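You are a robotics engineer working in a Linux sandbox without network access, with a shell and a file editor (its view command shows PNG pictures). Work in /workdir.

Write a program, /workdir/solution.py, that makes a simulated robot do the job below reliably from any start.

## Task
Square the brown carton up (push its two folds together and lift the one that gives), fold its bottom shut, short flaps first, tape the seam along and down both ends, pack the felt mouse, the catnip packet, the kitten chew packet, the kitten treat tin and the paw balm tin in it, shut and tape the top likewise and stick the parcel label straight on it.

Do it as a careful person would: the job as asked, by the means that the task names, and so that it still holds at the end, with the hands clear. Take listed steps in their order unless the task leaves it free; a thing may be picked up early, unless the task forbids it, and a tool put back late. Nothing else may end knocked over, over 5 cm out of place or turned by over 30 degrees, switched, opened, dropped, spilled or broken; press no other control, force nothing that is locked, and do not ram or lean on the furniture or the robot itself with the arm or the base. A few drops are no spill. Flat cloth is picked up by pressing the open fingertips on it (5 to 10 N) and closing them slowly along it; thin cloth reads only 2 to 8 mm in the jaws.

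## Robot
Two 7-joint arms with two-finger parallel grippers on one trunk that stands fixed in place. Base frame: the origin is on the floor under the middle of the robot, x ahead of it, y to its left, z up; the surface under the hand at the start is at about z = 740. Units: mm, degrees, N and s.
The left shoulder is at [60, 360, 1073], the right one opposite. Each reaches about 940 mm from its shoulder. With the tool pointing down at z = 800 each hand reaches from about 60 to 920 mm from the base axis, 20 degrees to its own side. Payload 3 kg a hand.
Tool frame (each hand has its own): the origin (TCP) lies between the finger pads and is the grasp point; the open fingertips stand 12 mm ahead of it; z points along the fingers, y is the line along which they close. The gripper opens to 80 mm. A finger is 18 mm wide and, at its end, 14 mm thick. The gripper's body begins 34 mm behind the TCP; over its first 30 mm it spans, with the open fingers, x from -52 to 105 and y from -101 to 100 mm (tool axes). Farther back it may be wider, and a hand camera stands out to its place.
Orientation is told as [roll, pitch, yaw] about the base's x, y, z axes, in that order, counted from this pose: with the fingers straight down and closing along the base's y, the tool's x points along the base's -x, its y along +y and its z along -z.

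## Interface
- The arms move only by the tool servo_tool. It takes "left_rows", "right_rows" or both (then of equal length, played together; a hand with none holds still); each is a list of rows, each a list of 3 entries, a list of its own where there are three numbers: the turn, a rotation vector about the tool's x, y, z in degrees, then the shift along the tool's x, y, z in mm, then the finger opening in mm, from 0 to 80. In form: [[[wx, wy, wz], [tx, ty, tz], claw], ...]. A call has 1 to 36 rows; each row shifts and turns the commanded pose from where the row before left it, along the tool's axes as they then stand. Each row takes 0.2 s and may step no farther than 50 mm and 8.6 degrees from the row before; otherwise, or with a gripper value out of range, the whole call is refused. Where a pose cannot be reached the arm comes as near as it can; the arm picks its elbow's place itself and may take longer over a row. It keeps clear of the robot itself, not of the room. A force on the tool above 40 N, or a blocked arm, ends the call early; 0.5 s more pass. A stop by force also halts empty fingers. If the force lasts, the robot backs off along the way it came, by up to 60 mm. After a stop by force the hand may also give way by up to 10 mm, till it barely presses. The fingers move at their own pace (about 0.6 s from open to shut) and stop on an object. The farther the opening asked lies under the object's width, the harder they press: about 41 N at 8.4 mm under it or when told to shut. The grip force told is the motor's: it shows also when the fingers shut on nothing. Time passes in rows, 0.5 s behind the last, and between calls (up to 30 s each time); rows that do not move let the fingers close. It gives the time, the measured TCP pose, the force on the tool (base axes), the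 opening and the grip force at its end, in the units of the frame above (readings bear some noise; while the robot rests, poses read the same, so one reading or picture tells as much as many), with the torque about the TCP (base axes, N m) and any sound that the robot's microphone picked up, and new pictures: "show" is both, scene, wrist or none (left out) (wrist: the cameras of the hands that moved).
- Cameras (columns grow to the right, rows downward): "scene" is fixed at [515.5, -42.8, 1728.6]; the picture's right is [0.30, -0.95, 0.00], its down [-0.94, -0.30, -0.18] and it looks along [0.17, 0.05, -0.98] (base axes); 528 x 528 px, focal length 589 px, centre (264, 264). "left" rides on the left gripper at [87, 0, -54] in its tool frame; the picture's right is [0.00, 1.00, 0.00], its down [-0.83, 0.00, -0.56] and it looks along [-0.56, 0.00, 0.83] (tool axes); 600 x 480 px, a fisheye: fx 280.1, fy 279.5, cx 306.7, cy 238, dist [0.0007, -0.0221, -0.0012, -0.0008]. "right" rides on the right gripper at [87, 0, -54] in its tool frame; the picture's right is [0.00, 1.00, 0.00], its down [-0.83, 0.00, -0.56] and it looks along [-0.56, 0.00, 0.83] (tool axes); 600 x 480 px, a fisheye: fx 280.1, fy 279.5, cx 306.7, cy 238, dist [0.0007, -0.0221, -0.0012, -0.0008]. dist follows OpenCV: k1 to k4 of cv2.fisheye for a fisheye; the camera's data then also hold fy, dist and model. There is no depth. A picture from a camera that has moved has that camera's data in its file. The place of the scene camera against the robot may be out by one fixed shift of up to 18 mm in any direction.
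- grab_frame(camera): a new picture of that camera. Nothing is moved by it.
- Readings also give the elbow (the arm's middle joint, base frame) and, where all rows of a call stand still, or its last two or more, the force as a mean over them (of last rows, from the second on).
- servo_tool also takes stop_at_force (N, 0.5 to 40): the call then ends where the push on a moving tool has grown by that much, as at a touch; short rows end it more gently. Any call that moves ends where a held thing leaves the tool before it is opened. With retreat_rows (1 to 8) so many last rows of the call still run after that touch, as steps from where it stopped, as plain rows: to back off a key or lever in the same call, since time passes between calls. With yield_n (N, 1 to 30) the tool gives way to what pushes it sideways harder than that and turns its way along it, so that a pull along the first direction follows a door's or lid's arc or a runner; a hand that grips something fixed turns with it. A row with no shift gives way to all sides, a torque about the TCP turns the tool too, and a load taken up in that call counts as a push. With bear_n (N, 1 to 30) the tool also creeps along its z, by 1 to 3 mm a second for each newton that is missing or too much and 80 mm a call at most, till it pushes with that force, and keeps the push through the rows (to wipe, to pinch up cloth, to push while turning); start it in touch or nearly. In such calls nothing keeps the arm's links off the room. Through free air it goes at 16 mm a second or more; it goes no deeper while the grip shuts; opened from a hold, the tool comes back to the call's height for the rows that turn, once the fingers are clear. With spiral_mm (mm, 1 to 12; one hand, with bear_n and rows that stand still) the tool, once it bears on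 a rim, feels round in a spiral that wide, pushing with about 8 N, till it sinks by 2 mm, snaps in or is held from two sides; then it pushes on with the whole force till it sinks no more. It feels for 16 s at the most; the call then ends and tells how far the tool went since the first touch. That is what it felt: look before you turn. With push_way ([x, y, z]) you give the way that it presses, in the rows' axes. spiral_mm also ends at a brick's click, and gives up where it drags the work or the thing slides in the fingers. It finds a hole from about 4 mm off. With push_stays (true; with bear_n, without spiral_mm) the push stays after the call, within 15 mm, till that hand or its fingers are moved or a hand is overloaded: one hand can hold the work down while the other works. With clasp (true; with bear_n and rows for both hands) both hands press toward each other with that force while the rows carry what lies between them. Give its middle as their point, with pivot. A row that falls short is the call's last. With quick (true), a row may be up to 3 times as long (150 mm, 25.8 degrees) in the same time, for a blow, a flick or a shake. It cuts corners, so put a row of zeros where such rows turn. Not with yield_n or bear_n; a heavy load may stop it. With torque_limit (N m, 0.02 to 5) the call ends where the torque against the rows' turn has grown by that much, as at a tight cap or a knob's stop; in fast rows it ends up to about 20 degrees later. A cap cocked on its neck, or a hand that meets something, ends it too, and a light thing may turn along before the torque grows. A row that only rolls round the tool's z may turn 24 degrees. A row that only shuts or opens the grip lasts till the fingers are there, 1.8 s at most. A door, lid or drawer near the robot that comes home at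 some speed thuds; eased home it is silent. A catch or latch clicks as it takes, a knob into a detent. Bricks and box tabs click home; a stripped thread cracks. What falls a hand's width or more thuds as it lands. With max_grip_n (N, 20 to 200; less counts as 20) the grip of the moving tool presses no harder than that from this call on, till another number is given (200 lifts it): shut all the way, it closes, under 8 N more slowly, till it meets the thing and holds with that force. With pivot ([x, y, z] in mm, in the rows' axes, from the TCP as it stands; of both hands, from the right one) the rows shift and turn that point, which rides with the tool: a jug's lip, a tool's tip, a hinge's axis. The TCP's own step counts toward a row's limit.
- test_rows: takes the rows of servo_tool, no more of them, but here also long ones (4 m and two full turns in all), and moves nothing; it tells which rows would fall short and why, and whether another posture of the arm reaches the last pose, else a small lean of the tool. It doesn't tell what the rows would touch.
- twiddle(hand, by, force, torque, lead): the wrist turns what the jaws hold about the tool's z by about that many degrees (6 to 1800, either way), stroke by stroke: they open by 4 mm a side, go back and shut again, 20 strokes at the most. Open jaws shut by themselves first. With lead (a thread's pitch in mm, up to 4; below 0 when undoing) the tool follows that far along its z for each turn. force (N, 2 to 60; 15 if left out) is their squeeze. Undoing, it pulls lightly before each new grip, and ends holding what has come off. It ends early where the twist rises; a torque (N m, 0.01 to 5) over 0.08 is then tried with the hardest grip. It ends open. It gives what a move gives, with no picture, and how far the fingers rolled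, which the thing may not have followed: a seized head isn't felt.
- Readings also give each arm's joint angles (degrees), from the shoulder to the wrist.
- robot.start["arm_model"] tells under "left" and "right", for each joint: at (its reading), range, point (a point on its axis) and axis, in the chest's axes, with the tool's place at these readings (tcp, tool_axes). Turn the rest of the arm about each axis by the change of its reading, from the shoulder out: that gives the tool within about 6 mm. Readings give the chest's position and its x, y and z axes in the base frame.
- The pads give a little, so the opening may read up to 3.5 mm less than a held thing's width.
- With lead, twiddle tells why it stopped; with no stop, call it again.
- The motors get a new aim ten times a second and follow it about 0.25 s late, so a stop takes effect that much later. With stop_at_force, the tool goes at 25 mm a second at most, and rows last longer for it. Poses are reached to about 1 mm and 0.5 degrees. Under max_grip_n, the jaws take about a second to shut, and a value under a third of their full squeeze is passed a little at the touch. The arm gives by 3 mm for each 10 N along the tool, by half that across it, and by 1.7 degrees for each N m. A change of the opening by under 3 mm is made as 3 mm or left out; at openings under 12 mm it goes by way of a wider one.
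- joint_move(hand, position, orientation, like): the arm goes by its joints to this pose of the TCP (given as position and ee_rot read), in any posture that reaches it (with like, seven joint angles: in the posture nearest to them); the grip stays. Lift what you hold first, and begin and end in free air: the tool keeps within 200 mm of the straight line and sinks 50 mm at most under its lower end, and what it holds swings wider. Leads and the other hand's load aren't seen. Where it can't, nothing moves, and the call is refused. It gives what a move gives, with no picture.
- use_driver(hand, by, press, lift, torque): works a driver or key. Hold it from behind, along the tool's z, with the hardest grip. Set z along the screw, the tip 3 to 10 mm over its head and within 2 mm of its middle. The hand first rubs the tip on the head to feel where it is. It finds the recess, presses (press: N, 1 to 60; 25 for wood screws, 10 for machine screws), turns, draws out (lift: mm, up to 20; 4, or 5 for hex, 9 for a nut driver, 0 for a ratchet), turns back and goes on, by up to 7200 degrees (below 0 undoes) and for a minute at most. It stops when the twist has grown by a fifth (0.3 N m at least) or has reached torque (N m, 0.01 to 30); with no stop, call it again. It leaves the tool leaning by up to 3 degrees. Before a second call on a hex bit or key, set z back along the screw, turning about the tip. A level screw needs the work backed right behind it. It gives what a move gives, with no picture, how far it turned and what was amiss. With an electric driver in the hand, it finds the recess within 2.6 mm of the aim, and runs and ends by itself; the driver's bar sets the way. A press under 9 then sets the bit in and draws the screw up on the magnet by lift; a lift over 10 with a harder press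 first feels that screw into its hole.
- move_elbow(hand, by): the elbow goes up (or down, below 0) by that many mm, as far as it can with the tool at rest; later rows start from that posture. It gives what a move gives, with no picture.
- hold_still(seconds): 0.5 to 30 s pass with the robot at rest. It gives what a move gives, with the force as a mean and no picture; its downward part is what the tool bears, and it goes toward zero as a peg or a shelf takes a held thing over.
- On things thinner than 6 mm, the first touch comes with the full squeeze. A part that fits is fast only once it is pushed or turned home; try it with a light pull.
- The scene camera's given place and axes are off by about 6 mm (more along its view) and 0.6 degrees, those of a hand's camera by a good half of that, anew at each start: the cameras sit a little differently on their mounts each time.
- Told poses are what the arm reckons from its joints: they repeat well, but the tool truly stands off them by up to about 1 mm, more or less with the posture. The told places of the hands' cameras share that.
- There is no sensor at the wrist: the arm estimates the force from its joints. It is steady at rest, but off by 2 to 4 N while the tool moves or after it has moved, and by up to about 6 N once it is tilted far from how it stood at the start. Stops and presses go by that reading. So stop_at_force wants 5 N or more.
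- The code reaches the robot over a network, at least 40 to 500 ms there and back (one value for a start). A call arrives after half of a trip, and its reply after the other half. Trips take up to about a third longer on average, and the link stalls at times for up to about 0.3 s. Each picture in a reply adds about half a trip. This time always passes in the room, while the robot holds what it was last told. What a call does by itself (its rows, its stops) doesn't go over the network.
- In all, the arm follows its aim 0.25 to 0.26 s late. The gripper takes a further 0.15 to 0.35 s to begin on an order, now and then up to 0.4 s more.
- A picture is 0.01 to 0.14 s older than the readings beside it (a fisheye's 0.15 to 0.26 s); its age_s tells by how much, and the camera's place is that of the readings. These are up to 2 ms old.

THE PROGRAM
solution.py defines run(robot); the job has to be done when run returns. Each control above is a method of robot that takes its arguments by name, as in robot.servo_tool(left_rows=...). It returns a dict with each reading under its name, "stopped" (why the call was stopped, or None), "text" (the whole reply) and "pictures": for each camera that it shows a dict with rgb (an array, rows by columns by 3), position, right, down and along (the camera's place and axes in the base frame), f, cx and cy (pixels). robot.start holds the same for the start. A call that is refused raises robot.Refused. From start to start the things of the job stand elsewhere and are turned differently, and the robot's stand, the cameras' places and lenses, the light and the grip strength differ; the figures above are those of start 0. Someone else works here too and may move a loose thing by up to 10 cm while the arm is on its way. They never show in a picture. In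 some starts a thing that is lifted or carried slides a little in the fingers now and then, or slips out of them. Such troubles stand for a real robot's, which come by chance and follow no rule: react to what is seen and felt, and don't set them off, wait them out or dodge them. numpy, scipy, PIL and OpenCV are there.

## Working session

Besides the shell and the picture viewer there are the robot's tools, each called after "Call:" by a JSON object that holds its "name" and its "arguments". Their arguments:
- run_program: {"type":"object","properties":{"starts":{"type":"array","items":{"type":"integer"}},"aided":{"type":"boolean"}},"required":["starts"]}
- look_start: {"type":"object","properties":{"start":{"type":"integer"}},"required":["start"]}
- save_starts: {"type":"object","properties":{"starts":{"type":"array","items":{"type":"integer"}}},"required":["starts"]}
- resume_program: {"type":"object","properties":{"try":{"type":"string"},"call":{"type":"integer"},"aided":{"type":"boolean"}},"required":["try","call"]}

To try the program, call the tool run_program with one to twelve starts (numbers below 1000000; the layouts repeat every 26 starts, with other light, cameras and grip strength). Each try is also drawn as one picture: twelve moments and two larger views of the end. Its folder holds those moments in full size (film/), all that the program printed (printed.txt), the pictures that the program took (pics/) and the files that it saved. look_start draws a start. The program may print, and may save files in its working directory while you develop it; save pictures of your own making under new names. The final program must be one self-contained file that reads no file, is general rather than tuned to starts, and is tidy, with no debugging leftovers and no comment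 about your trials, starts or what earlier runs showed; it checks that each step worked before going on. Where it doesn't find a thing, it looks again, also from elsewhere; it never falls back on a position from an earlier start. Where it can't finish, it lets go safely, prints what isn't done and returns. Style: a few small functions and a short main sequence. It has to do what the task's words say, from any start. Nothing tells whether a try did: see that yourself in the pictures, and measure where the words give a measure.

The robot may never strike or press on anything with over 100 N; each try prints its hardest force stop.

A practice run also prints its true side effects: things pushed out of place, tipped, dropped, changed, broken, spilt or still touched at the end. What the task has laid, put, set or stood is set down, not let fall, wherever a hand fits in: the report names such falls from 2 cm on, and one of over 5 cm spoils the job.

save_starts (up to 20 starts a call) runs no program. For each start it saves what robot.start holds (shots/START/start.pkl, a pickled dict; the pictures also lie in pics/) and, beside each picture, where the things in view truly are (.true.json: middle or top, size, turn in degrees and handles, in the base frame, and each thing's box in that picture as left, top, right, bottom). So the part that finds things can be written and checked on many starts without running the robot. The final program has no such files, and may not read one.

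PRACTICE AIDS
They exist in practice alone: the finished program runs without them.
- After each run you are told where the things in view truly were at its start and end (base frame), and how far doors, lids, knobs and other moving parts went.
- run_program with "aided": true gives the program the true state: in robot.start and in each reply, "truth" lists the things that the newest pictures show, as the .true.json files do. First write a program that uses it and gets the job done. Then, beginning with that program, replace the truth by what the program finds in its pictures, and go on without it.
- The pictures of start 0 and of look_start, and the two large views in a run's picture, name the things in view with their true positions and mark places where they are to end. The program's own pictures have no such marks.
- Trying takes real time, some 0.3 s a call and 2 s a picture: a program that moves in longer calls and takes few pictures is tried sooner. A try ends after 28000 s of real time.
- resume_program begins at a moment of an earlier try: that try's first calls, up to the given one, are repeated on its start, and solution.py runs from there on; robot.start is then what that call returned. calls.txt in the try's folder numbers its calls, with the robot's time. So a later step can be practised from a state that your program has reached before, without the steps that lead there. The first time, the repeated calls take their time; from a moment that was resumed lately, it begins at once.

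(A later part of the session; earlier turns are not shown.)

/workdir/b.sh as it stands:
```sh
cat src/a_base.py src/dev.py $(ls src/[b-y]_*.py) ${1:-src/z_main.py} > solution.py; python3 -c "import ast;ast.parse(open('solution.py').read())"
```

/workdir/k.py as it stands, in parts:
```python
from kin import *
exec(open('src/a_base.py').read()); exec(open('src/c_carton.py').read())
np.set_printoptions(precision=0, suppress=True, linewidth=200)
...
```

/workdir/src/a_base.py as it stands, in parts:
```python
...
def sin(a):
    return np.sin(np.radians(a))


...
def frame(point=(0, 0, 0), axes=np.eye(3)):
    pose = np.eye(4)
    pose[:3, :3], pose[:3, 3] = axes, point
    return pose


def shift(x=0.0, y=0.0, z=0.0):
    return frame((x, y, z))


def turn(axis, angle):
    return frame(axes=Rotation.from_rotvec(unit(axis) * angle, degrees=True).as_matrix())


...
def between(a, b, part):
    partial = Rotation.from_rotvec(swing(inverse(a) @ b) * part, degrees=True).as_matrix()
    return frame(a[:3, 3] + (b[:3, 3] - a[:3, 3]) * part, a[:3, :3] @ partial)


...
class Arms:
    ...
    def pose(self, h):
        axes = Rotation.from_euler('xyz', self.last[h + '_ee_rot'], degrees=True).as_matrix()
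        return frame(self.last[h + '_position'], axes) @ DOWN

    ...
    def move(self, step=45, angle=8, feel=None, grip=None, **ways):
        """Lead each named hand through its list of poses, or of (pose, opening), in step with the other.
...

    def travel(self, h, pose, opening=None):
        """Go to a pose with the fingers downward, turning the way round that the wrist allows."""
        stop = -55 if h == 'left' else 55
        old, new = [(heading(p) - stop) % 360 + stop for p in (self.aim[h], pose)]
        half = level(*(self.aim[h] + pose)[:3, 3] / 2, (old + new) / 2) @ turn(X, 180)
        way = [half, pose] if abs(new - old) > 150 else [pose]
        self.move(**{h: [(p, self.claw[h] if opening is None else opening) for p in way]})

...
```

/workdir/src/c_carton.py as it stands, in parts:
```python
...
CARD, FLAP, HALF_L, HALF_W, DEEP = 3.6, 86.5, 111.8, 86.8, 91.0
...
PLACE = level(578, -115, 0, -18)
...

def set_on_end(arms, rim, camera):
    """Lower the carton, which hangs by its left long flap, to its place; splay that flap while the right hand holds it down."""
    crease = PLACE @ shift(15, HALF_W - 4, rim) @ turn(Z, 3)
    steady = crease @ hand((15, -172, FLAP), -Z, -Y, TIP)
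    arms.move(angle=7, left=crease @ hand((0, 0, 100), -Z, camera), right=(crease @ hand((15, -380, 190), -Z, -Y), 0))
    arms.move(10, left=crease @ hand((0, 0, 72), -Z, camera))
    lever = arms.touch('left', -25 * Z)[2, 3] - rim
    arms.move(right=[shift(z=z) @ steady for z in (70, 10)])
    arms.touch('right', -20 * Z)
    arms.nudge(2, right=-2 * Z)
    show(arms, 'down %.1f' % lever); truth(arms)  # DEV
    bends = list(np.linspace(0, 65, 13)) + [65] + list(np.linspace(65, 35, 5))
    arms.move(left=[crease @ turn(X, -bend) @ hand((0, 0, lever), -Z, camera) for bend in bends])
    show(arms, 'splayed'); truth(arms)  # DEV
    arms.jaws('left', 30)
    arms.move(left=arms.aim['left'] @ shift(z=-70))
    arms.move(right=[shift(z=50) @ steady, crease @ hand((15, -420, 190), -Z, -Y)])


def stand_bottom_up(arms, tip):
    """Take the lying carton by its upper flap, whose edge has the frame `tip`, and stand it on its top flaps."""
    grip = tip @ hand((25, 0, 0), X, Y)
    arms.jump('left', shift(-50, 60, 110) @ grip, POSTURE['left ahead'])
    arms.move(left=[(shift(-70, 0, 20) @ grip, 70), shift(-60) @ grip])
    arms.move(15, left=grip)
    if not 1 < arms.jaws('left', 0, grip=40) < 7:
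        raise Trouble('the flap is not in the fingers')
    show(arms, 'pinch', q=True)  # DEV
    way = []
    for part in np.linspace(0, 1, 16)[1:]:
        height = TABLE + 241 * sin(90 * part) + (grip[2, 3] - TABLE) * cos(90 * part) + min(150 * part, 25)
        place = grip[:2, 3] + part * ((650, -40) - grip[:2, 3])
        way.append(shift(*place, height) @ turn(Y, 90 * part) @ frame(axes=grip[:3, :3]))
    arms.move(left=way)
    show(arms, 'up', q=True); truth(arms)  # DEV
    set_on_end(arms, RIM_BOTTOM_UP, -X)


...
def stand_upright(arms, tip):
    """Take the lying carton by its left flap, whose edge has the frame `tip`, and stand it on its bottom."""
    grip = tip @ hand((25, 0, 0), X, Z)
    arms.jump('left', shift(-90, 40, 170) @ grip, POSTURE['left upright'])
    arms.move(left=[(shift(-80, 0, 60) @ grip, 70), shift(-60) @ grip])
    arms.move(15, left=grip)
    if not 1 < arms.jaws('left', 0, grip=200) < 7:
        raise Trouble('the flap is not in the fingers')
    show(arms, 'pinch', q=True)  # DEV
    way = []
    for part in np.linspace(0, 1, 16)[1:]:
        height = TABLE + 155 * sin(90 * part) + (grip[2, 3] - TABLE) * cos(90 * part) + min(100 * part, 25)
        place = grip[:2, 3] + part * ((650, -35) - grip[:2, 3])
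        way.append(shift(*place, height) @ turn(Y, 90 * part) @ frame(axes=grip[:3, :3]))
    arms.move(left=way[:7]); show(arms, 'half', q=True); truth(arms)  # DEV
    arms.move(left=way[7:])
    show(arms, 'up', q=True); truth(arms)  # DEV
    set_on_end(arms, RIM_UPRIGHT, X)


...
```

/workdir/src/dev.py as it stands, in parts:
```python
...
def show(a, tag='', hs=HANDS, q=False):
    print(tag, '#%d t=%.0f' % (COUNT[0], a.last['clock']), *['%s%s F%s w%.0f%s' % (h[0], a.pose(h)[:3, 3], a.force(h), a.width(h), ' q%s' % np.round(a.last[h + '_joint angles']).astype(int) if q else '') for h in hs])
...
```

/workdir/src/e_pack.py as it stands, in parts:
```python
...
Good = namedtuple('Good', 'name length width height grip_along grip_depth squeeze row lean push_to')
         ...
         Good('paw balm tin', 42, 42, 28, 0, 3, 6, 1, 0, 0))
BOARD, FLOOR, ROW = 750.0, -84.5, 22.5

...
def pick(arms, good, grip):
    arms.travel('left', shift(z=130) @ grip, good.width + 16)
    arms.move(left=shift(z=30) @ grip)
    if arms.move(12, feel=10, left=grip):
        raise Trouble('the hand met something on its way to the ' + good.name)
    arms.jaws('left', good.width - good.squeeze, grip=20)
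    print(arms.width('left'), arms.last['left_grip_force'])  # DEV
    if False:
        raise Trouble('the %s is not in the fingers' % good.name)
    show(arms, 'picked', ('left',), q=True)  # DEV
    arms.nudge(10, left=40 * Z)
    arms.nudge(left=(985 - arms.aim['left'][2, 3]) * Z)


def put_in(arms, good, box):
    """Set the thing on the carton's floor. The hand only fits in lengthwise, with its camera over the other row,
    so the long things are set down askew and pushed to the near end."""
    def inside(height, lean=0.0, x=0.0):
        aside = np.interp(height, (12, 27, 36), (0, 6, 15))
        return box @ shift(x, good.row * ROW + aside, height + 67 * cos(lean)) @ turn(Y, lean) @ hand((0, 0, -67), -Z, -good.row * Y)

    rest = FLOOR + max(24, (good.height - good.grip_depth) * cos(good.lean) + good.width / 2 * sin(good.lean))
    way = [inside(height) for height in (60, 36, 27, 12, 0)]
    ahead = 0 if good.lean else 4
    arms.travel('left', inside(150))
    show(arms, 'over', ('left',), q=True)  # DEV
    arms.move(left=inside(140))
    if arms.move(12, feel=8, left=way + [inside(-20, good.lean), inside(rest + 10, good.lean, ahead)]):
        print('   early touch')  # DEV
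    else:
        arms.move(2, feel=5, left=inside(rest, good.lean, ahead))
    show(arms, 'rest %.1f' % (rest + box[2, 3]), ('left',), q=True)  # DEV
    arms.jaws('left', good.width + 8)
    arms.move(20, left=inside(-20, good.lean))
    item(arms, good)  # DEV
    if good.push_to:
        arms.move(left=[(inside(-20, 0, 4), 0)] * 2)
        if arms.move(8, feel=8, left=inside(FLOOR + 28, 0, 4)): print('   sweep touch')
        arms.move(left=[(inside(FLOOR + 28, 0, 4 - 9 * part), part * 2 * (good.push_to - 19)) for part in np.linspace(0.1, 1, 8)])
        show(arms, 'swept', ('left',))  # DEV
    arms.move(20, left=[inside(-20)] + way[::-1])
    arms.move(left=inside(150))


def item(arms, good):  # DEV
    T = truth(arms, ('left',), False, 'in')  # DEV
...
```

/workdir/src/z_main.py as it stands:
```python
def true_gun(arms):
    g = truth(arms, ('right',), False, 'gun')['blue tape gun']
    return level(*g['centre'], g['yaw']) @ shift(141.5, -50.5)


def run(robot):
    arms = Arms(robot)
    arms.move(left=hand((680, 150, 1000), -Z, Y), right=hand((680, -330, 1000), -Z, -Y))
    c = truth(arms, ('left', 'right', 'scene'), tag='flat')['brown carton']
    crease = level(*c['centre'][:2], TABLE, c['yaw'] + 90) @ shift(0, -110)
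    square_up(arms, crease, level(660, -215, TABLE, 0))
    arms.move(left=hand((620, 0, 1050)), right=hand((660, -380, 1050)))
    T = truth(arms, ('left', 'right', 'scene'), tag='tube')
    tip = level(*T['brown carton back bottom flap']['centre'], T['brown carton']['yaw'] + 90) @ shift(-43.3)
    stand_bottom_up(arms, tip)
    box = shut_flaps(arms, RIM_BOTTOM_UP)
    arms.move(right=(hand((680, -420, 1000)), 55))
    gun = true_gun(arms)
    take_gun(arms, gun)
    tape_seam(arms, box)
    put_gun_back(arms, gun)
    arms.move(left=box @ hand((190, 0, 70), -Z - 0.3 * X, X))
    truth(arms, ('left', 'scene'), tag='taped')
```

View /workdir/v/a.png

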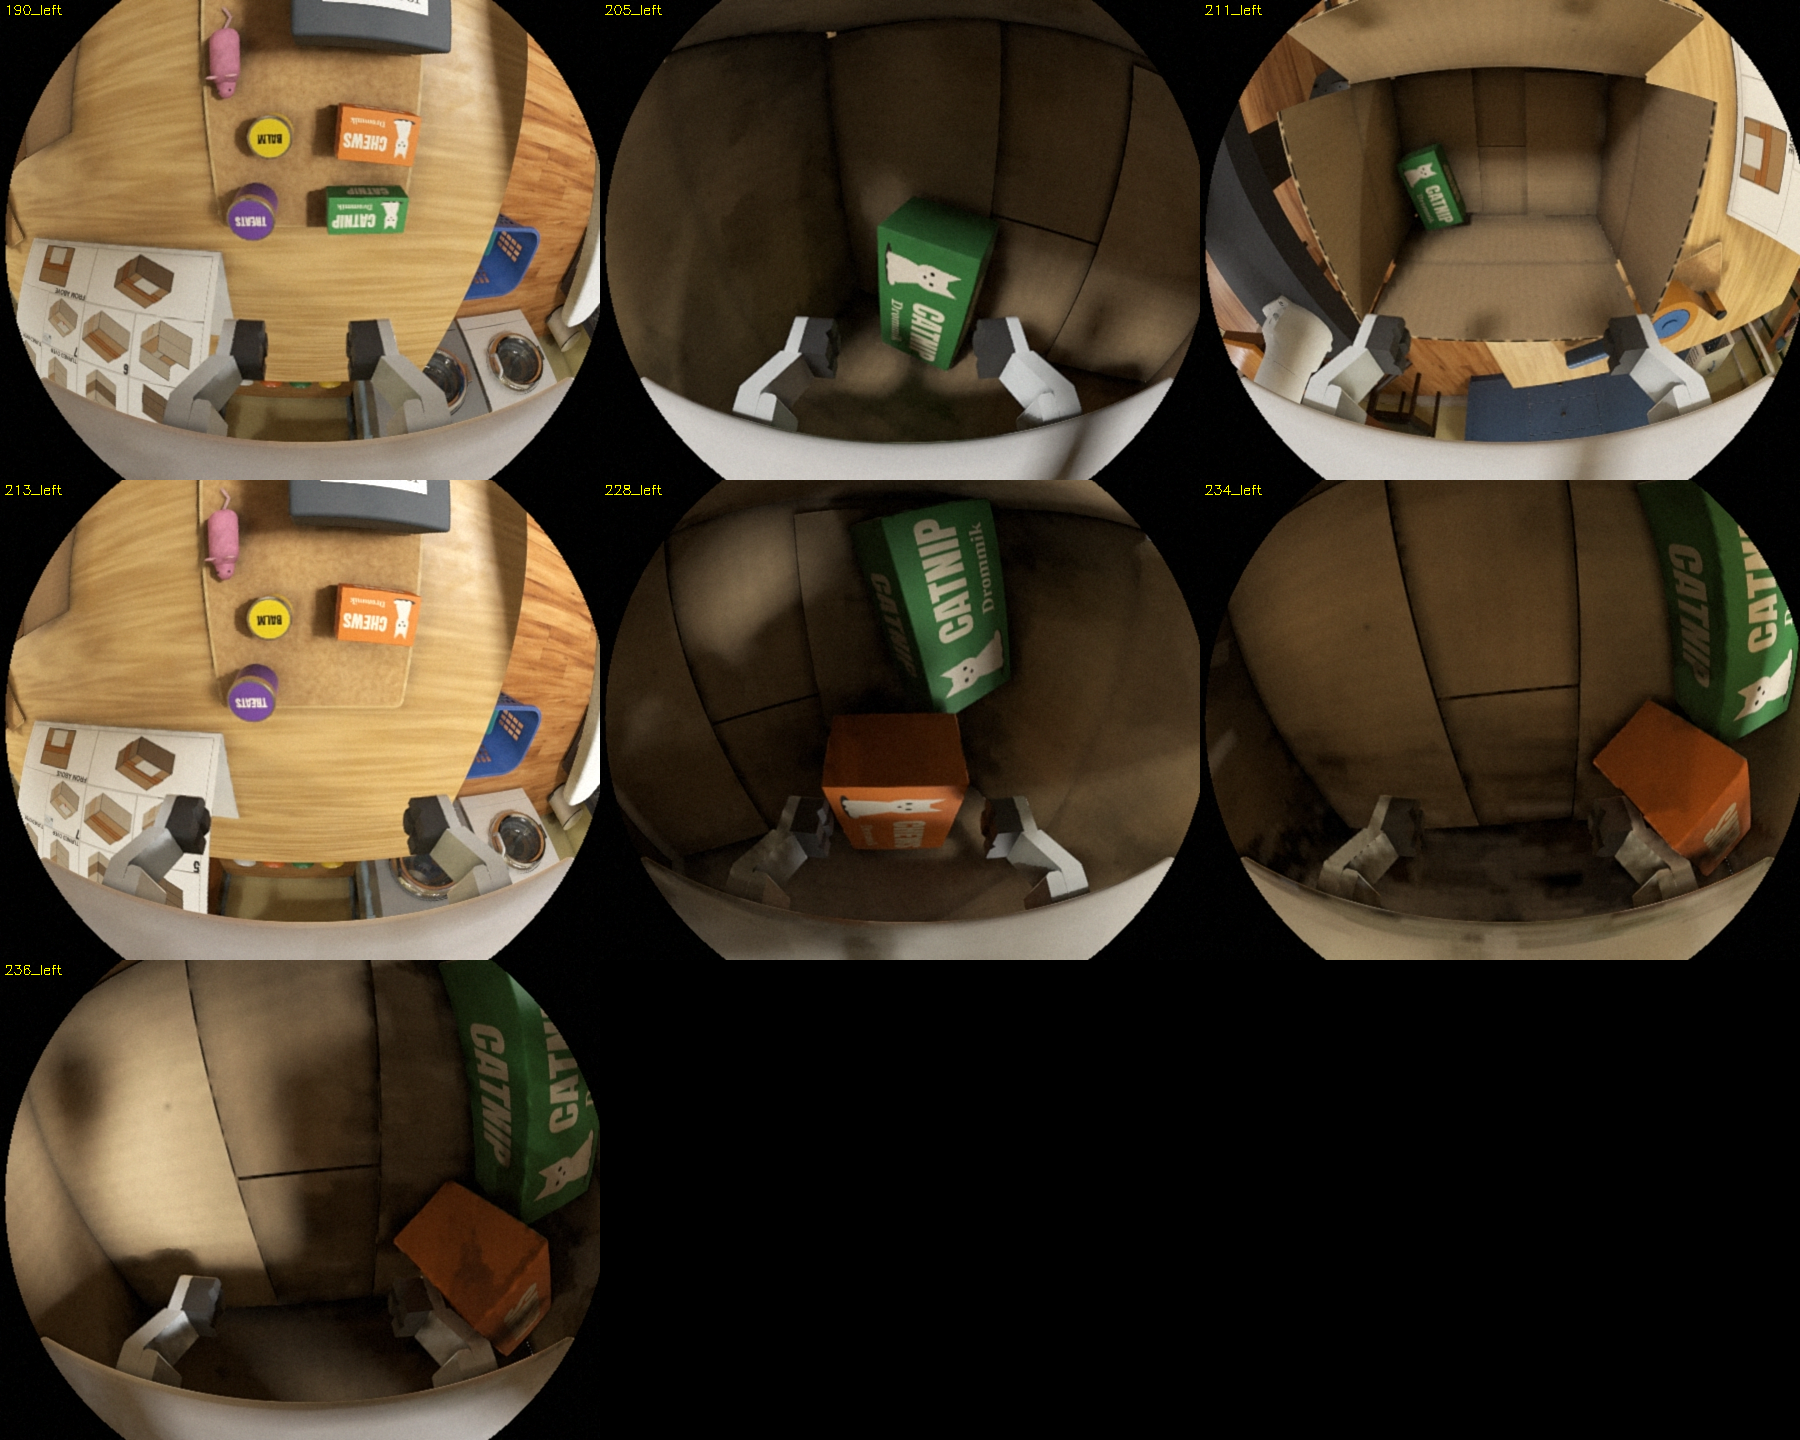

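```bash
cd /workdir && python3 - <<'E'
p='src/a_base.py'; s=open(p).read()
s=s.replace('''    def travel(self''','''    def go(self, **ways):
        """Move through free air; there the readings tell where the hands are really aimed."""
        self.move(**ways)
        for h in ways:
            self.aim[h] = frame(self.pose(h)[:3, 3], between(self.aim[h], self.pose(h), 0.5)[:3, :3])

    def travel(self''')
s=s.replace("self.move(**{h: [(p, self.claw[h] if","self.go(**{h: [(p, self.claw[h] if")
open(p,'w').write(s)
p='src/c_carton.py'; s=open(p).read()
s=s.replace("def set_on_end(arms, rim, camera):","def set_on_end(arms, rim, camera, skew):")
s=s.replace("crease = PLACE @ shift(15, HALF_W - 4, rim) @ turn(Z, 3)","crease = PLACE @ turn(Z, skew / 3) @ shift(HALF_W * sin(skew), HALF_W, rim)")
s=s.replace("RIM_BOTTOM_UP, -X)","RIM_BOTTOM_UP, -X, 10)").replace("RIM_UPRIGHT, X)","RIM_UPRIGHT, X, 2)")
open(p,'w').write(s)
p='src/e_pack.py'; s=open(p).read()
a=s.index('Good = '); b=s.index('BOARD, FLOOR')
s=s[:a]+'''Good = namedtuple('Good', 'name length width height grip_along grip_depth squeeze row x lean push_to')
GOODS = (Good('catnip packet', 84, 44, 32, 3, 3, 4, -1, 0, 26, -58), Good('felt mouse', 62, 28, 25, 0, 6, 8, -1, 0, 24, -32),
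         Good('kitten chew packet', 74, 50, 34, 0, 3, 4, 1, 4, 0, 52), Good('paw balm tin', 42, 42, 28, 4, 3, 6, 1, -3, 0, 0),
         Good('kitten treat tin', 50, 50, 42, 4, 3, 6, -1, 4, 0, 0))
'''+s[b:]
s=s.replace("    arms.move(left=shift(z=30) @ grip)","    arms.go(left=shift(z=30) @ grip)")
s=s.replace("    ahead = 0 if good.lean else 4\n","").replace(", ahead)",", good.x)").replace("arms.move(left=inside(140))","arms.go(left=inside(130))")
a=s.index('    if good.push_to:'); b=s.index('    arms.move(20, left=[inside(-20)]')
s=s[:a]+'''    if good.push_to:
        lean, start, end = (0, 4, -4) if good.push_to < 0 else (26, 0, 4)
        opening = 2 * (abs(good.push_to) - 18)
        arms.move(left=[(inside(-20, lean, start), 0)] * 2)
        if arms.move(8, feel=8, left=inside(FLOOR + 28, lean, start)): print('   sweep touch')
        arms.move(left=[(inside(FLOOR + 28, lean * (1 - part), start + (end - start) * part), part * opening) for part in np.linspace(0.1, 1, 10)]
                  + [arms.aim['left']] * 0)
        show(arms, 'swept', ('left',))  # DEV
        arms.move(left=(inside(FLOOR + 28), opening - 20))
'''+s[b:]
s=s.replace("\n                  + [arms.aim['left']] * 0)",")")
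open(p,'w').write(s)
E
sh b.sh t_main.py
```

```text
(no output)
```

Call:
{"name": "resume_program", "arguments": {"try": "051_start104", "call": 144, "aided": true}}

```text
start 104: the program crashed; ended at 495 s after 63 calls; force stops 1, the hardest at 46 N; side effects: gift chews is still touched; gift right top is still touched; picture: runs/056_start104/film.png
truly, at the start (base frame, mm): brown carton middle [666.0, -18.0, 742.0], turned -90.0 degrees; felt mouse middle [661.0, 173.0, 762.0], turned 0.0 degrees; brown carton inside top [627.0, -18.0, 828.0], turned -90.0 degrees; catnip packet middle [836.0, 313.0, 766.0], turned -88.0 degrees; kitten chew packet middle [752.0, 315.0, 767.0], turned -93.0 degrees; kitten treat tin middle [836.0, 193.0, 771.0], turned -90.0 degrees; paw balm tin middle [756.0, 215.0, 764.0], turned -90.0 degrees; parcel label middle [583.0, 297.0, 825.0], turned -90.0 degrees; label feeder middle [609.0, 297.0, 787.0], turned -90.0 degrees; goods board middle [700.0, 255.0, 745.0], turned -90.0 degrees; brown carton back bottom flap middle [576.0, -188.0, 752.0], turned to 0.0 degrees (shut 90.0, open 0.0); brown carton front bottom flap middle [577.0, -18.0, 742.0], turned to 0.0 degrees (shut 90.0, open 0.0); brown carton left bottom flap middle [581.0, 7.0, 749.0], turned to 0.0 degrees (shut 90.0, open 0.0); brown carton back wall middle [665.0, -188.0, 752.0], turned to 178.0 degrees (shut 90.0, open 0.0); brown carton left wall middle [666.0, 7.0, 749.0], turned to 2.0 degrees (shut 90.0, open 0.0); tea towel middle [450.0, 702.0, 882.0], its own corners [[283.0, 815.0, 880.0], [285.0, 811.0, 882.0], [292.0, 812.0, 883.0], [296.0, 812.0, 886.0]], 27% lying open
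truly, at the end (base frame, mm): brown carton middle [608.0, -221.0, 788.0], turned 165.0 degrees; felt mouse middle [574.0, -145.0, 759.0], turned -94.0 degrees; brown carton inside top [631.0, -137.0, 749.0], turned 165.0 degrees; catnip packet middle [538.0, -136.0, 763.0], turned -103.0 degrees; kitten chew packet middle [634.0, -112.0, 761.0], turned 77.0 degrees; kitten treat tin middle [836.0, 193.0, 771.0], turned -90.0 degrees; paw balm tin middle [756.0, 215.0, 764.0], turned -90.0 degrees; parcel label middle [583.0, 297.0, 825.0], turned -90.0 degrees; brown carton right bottom flap middle [562.0, -117.0, 746.0], turned to 89.7 degrees (shut 90.0, open 0.0); brown carton right wall middle [520.0, -107.0, 787.0], turned to 87.7 degrees (shut 90.0, open 0.0); brown carton back bottom flap middle [636.0, -93.0, 743.0], turned to 90.0 degrees (shut 90.0, open 0.0); brown carton back wall middle [647.0, -51.0, 788.0], turned to 92.3 degrees (shut 90.0, open 0.0); brown carton front bottom flap middle [620.0, -179.0, 743.0], turned to 90.0 degrees (shut 90.0, open 0.0); brown carton right top flap middle [496.0, -101.0, 865.0], turned to -33.3 degrees (shut 90.0, open 0.0); brown carton back top flap middle [652.0, -30.0, 871.0], turned to -29.9 degrees (shut 90.0, open 0.0); brown carton left bottom flap middle [694.0, -155.0, 747.0], turned to 89.7 degrees (shut 90.0, open 0.0)
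truly, parts that move: brown carton back bottom flap turns from 90 (shut) to 0 (open) degrees: 0 at the start, 0 to 90.1 on the way, 90 at the end; brown carton front bottom flap turns from 90 (shut) to 0 (open) degrees: 0 at the start, 0 to 90.1 on the way, 90 at the end; brown carton left bottom flap turns from 90 (shut) to 0 (open) degrees: 0 at the start, 0 to 89.9 on the way, 89.7 at the end; brown carton back wall turns from 90 (shut) to 0 (open) degrees: 178 at the start, 92.3 to 178 on the way, 92.3 at the end; brown carton left wall turns from 90 (shut) to 0 (open) degrees: 2 at the start, 2 to 87.7 on the way, 87.7 at the end; brown carton right top flap turns from 90 (shut) to 0 (open) degrees: 0.5 at the start, -34.7 to 0.5 on the way, -33.3 at the end; brown carton back top flap turns from 90 (shut) to 0 (open) degrees: -30 at the start, -30 to -29.9 on the way, -29.9 at the end; brown carton front top flap turns from 90 (shut) to 0 (open) degrees: 0.5 at the start, -0.8 to 0.5 on the way, -0.8 at the end
0, 0) ([575.0, -208.0, 787.0], 165.0)
swept #19 t=396 l[ 584.4 -143.8  775.8] F[-0.1 -1.4 -0.6] w80
  TRUE box #23 BBF:90 BTF:-30 BW:92 C[575, -208, 787] y165 t90 FBF:90 FTF:0 LTF:0 LW:88 RTF:0 RW:88
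    box [ 594.  -123.5  787. ] -15.0
   choice [180 -20   0 -20]
felt mouse [671. 173. 769.] heading 160 lean 20 clear 6.8
22.0 8.4
picked #29 t=414 l[671.3 173.1 768.8] F[-2.2 -1.2  1.5] w22 q[16 51  2 84 -3 65 -1]
over #32 t=421 l[ 593.3 -131.6  982.5] F[-0.8  0.9  0.3] w22 q[ 27  38  22  78 -15  66 -54]
rest 772.0 #35 t=433 l[ 561.2 -137.7  772.7] F[-2.1 -1.3  2.1] w22 q[ 31  71  22  50 -10  83 -59]
    felt mouse ([553.0, -134.0, 759.0], -88.0, 1) ([577.0, -207.0, 787.0], 165.0)
swept #41 t=444 l[ 584.2 -143.5  775.5] F[-0.1 -1.8 -2.1] w28
  TRUE box #45 BTF:-30 BW:92 C[576, -207, 787] y165 t90 FBF:90 FTF:0 LTF:0 LW:88 RTF:0 RW:88
    box [ 595.  -122.5  787. ] -15.0
   choice [180   0  14   0]
kitten chew packet [752. 315. 781.] heading 87 lean 14 clear 10.9
51.8 19.9
picked #51 t=464 l[751.7 315.6 780.6] F[-0.6 -0.7 -0.6] w52 q[ -3  56  10  74  -9  65 -85]
over #54 t=473 l[604.7 -86.  980.8] F[-0.7 -1.3 -0.6] w52 q[ 43  32  -4  86   2  61 113]
rest 779.0 #57 t=484 l[ 605.1 -101.5  779.8] F[-3.  -0.1  3.4] w52 q[ 44  52  -5  84   6  45 112]
    kitten chew packet ([601.0, -100.0, 761.0], 77.0, 0) ([576.0, -208.0, 787.0], 165.0)
   sweep touch
   #63 NOTE stopped in row 6 (left hand): the force on the tool passed its limit at 46 N (the readings are from after the stop); the commanded pose is now the measured one
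Traceback (most recent call last):
  File "solution.py", line 582, in run
    put_in(arms, good, box)
    ~~~~~~^^^^^^^^^^^^^^^^^
  File "solution.py", line 552, in put_in
    arms.move(left=[(inside(FLOOR + 28, lean * (1 - part), start + (end - start) * part), part * opening) for part in np.linspace(0.1, 1, 10)])
    ~~~~~~~~~^^^^^^^^^^^^^^^^^^^^^^^^^^^^^^^^^^^^^^^^^^^^^^^^^^^^^^^^^^^^^^^^^^^^^^^^^^^^^^^^^^^^^^^^^^^^^^^^^^^^^^^^^^^^^^^^^^^^^^^^^^^^^^^^^^
  File "solution.py", line 135, in move
    raise Trouble(reply['stopped'] or 'a pose was out of reach')
<run_path>.Trouble: stopped in row 6 (left hand): the force on the tool passed its limit at 46 N (the readings are from after the stop); the commanded pose is now the measured one
```

```bash
cd /workdir && ls && ls src
```

```text
b.sh
dev
fit1.py
k.py
k1.py
k2.py
k3.py
k4.py
k5.py
k6.py
k7.py
k8.py
k9.py
kin.py
m.py
pics
runs
shots
solution.py
src
start0
t1.py
t_main.py
tab.py
tab2.py
v
vis.py
a_base.py
c_carton.py
d_tape.py
dev.py
e_pack.py
z_main.py
```

```bash
cd /workdir && cat b.sh && cat src/a_base.py && cat src/dev.py
```

```text
cat src/a_base.py src/dev.py $(ls src/[b-y]_*.py) ${1:-src/z_main.py} > solution.py; python3 -c "import ast;ast.parse(open('solution.py').read())"
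from collections import namedtuple

import cv2
import numpy as np
from scipy.optimize import least_squares
from scipy.spatial.transform import Rotation

# Poses are 4x4 matrices; lengths are in mm, angles in degrees.
X, Y, Z = np.eye(3)
HANDS = ('left', 'right')
TABLE = 740.0


class Trouble(Exception):
    """A step did not work."""


def sin(a):
    return np.sin(np.radians(a))


def cos(a):
    return np.cos(np.radians(a))


def unit(v):
    return np.asarray(v, float) / np.linalg.norm(v)


def frame(point=(0, 0, 0), axes=np.eye(3)):
    pose = np.eye(4)
    pose[:3, :3], pose[:3, 3] = axes, point
    return pose


def shift(x=0.0, y=0.0, z=0.0):
    return frame((x, y, z))


def turn(axis, angle):
    return frame(axes=Rotation.from_rotvec(unit(axis) * angle, degrees=True).as_matrix())


def level(x, y, z, yaw):
    return shift(x, y, z) @ turn(Z, yaw)


def heading(pose):
    return np.degrees(np.arctan2(pose[1, 0], pose[0, 0]))


def apply(pose, points):
    return np.asarray(points, float) @ pose[:3, :3].T + pose[:3, 3]


def inverse(pose):
    return np.linalg.inv(pose)


def swing(pose):
    return Rotation.from_matrix(pose[:3, :3]).as_rotvec(degrees=True)


def between(a, b, part):
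    partial = Rotation.from_rotvec(swing(inverse(a) @ b) * part, degrees=True).as_matrix()
    return frame(a[:3, 3] + (b[:3, 3] - a[:3, 3]) * part, a[:3, :3] @ partial)


def hand(point, along=-Z, camera=-X, touch=(0, 0, 0)):
    """The tool pose that puts the tool's own point `touch` at `point`."""
    z = unit(along)
    x = unit(camera - z * (z @ camera))
    return frame(point, np.column_stack([x, np.cross(z, x), z])) @ frame(-np.array(touch, float))


TIP, BACK_EDGE = (0, 0, 12), (-9, 0, 12)
DOWN = hand((0, 0, 0))


class Arms:
    """Moves the hands along poses and keeps the newest readings."""

    def __init__(self, robot):
        self.robot, self.last = robot, dict(robot.start)
        self.claw = {h: min(80.0, self.last[h + '_width']) for h in HANDS}
        self.aim = {h: self.pose(h) for h in HANDS}
        self.heard = ''

    def pose(self, h):
        axes = Rotation.from_euler('xyz', self.last[h + '_ee_rot'], degrees=True).as_matrix()
        return frame(self.last[h + '_position'], axes) @ DOWN

    def force(self, h):
        return np.array(self.last[h + '_wrist_force'])

    def width(self, h):
        return self.last[h + '_width']

    def call(self, control, **arguments):
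        try:
            reply = getattr(self.robot, control)(**arguments)
        except self.robot.Refused as why:
            raise Trouble('the robot refused a move: %s' % why)
        self.last.update(reply)
        self.heard += ''.join(line for line in reply['text'].split('\n') if line.startswith('heard'))
        note(self, reply)  # DEV
        return reply

    def move(self, step=45, angle=8, feel=None, grip=None, **ways):
        """Lead each named hand through its list of poses, or of (pose, opening), in step with the other.

        With `feel` the move ends at a touch of that force, and True tells so."""
        ways = {h: way if isinstance(way, list) else [way] for h, way in ways.items()}
        track = {h: [(self.aim[h], self.claw[h])] for h in ways}
        for i in range(max(map(len, ways.values()))):
            goal = {h: way[min(i, len(way) - 1)] for h, way in ways.items()}
            goal = {h: g if isinstance(g, tuple) else (g, track[h][-1][1]) for h, g in goal.items()}
            gaps = [inverse(track[h][-1][0]) @ goal[h][0] for h in ways]
            count = int(max(max(np.linalg.norm(g[:3, 3]) / step, np.linalg.norm(swing(g)) / angle) for g in gaps) - 1e-6) + 1
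            for h in ways:
                start = track[h][-1][0]
                track[h] += [(between(start, goal[h][0], (k + 1) / count), goal[h][1]) for k in range(count)]
        options = {name: value for name, value in (('stop_at_force', feel), ('max_grip_n', grip)) if value}
        for first in range(0, len(track[next(iter(ways))]) - 1, 36):
            for h in ways:
                part = track[h][first:first + 37]
                gaps = [inverse(a[0]) @ b[0] for a, b in zip(part, part[1:])]
                options[h + '_rows'] = [[swing(g).tolist(), g[:3, 3].tolist(), float(p[1])] for g, p in zip(gaps, part[1:])]
                self.aim[h], self.claw[h] = part[-1]
            reply = self.call('servo_tool', **options)
            if reply['stopped'] or 'short by' in reply['text']:
                self.aim.update({h: self.pose(h) for h in ways})
                if feel and reply['stopped']:
                    return True
                raise Trouble(reply['stopped'] or 'a pose was out of reach')
        return False

    def go(self, **ways):
        """Move through free air; there the readings tell where the hands are really aimed."""
        self.move(**ways)
        for h in ways:
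            self.aim[h] = frame(self.pose(h)[:3, 3], between(self.aim[h], self.pose(h), 0.5)[:3, :3])

    def travel(self, h, pose, opening=None):
        """Go to a pose with the fingers downward, turning the way round that the wrist allows."""
        stop = -55 if h == 'left' else 55
        old, new = [(heading(p) - stop) % 360 + stop for p in (self.aim[h], pose)]
        half = level(*(self.aim[h] + pose)[:3, 3] / 2, (old + new) / 2) @ turn(X, 180)
        way = [half, pose] if abs(new - old) > 150 else [pose]
        self.go(**{h: [(p, self.claw[h] if opening is None else opening) for p in way]})

    def nudge(self, step=45, **offsets):
        self.move(step, **{h: frame(offset) @ self.aim[h] for h, offset in offsets.items()})

    def touch(self, h, offset, force=5):
        """Go slowly by `offset` at the most, and tell the pose at which the hand met something."""
        if not self.move(1.5, feel=force, **{h: frame(offset) @ self.aim[h]}):
            raise Trouble('the hand met nothing where it should have')
        return self.aim[h]

    def jaws(self, h, opening, grip=None):
        self.move(grip=grip, **{h: (self.aim[h], opening)})
        return self.width(h)

    def jump(self, h, pose, posture):
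        """Go through free air by the joints, into the posture nearest to the given one."""
        angles = Rotation.from_matrix((pose @ DOWN)[:3, :3]).as_euler('xyz', degrees=True)
        self.call('joint_move', hand=h, position=pose[:3, 3].tolist(), orientation=angles.tolist(), like=list(posture))
        self.aim[h] = self.pose(h)


import pickle, warnings
warnings.simplefilter('ignore')
np.set_printoptions(precision=1, suppress=True, linewidth=200)
COUNT = [0]
def note(a, rep):
    COUNT[0] += 1
    for l in rep.get('text', '').split('\n'):
        if l.strip() and not l.startswith(('clock', 'left_', 'right_', 'chest', 'stops so far', 'left joints', 'right joints', 'hardest press', 'heard: rip')) and '.png' not in l and 'as much as was asked' not in l: print('   #%d NOTE' % COUNT[0], l[:200])
def show(a, tag='', hs=HANDS, q=False):
    print(tag, '#%d t=%.0f' % (COUNT[0], a.last['clock']), *['%s%s F%s w%.0f%s' % (h[0], a.pose(h)[:3, 3], a.force(h), a.width(h), ' q%s' % np.round(a.last[h + '_joint angles']).astype(int) if q else '') for h in hs])
SAVED = [0]
def truth(a, cams=('scene',), say=True, tag=''):
    T = {}; pics = {}
    for cam in cams:
        rep = a.robot.grab_frame(camera=cam); COUNT[0] += 1; pics[cam] = rep['pictures'][cam]
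        T.update({e['name']: e for e in rep.get('truth', [])})
    if tag:
        SAVED[0] += 1
        pickle.dump(dict(tag=tag, truth=T, pics={k: dict(v, rgb=cv2.imencode('.png', v['rgb'])[1]) for k, v in pics.items()}, poses={h: a.pose(h) for h in HANDS}, width={h: a.width(h) for h in HANDS}), open('v%03d_%s.pkl' % (SAVED[0], tag), 'wb'))
    o = []
    for k, e in T.items():
        if k == 'brown carton': o.append('C%s y%d t%d' % ([int(v) for v in e['centre']], e['yaw'], e['tilt']))
        elif k.startswith('brown carton') and 'now' in e: o.append('%s:%.0f' % (''.join(w[0] for w in k.split()[2:]).upper(), e['now']))
    if say: print('  TRUE', tag, '#%d' % COUNT[0], ' '.join(sorted(o)))
    return T
def true_box(a, z, cams=('left',), tag='box'):
    T = truth(a, cams, tag=tag)
    if 'brown carton' not in T or not any(k.endswith('wall') for k in T): T.update(truth(a, [c for c in ('left', 'right', 'scene') if c not in cams]))
    W = {k.split()[2]: e for k, e in T.items() if k.endswith('wall')}
    c = T['brown carton']; yaw = (c['yaw'] + 90) % 180 - 90; F = level(*c['centre'][:2], z, yaw)
    if 'back' in W: mid = (np.array(c['centre']) + W['back']['centre']) / 2
    else:
        w = apply(inverse(F), next(iter(W.values()))['centre']); mid = apply(F, (w[0] - np.sign(w[0]) * 111.8, w[1], 0))
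    print('    box', mid, yaw)
    return level(*mid[:2], z, yaw)
```

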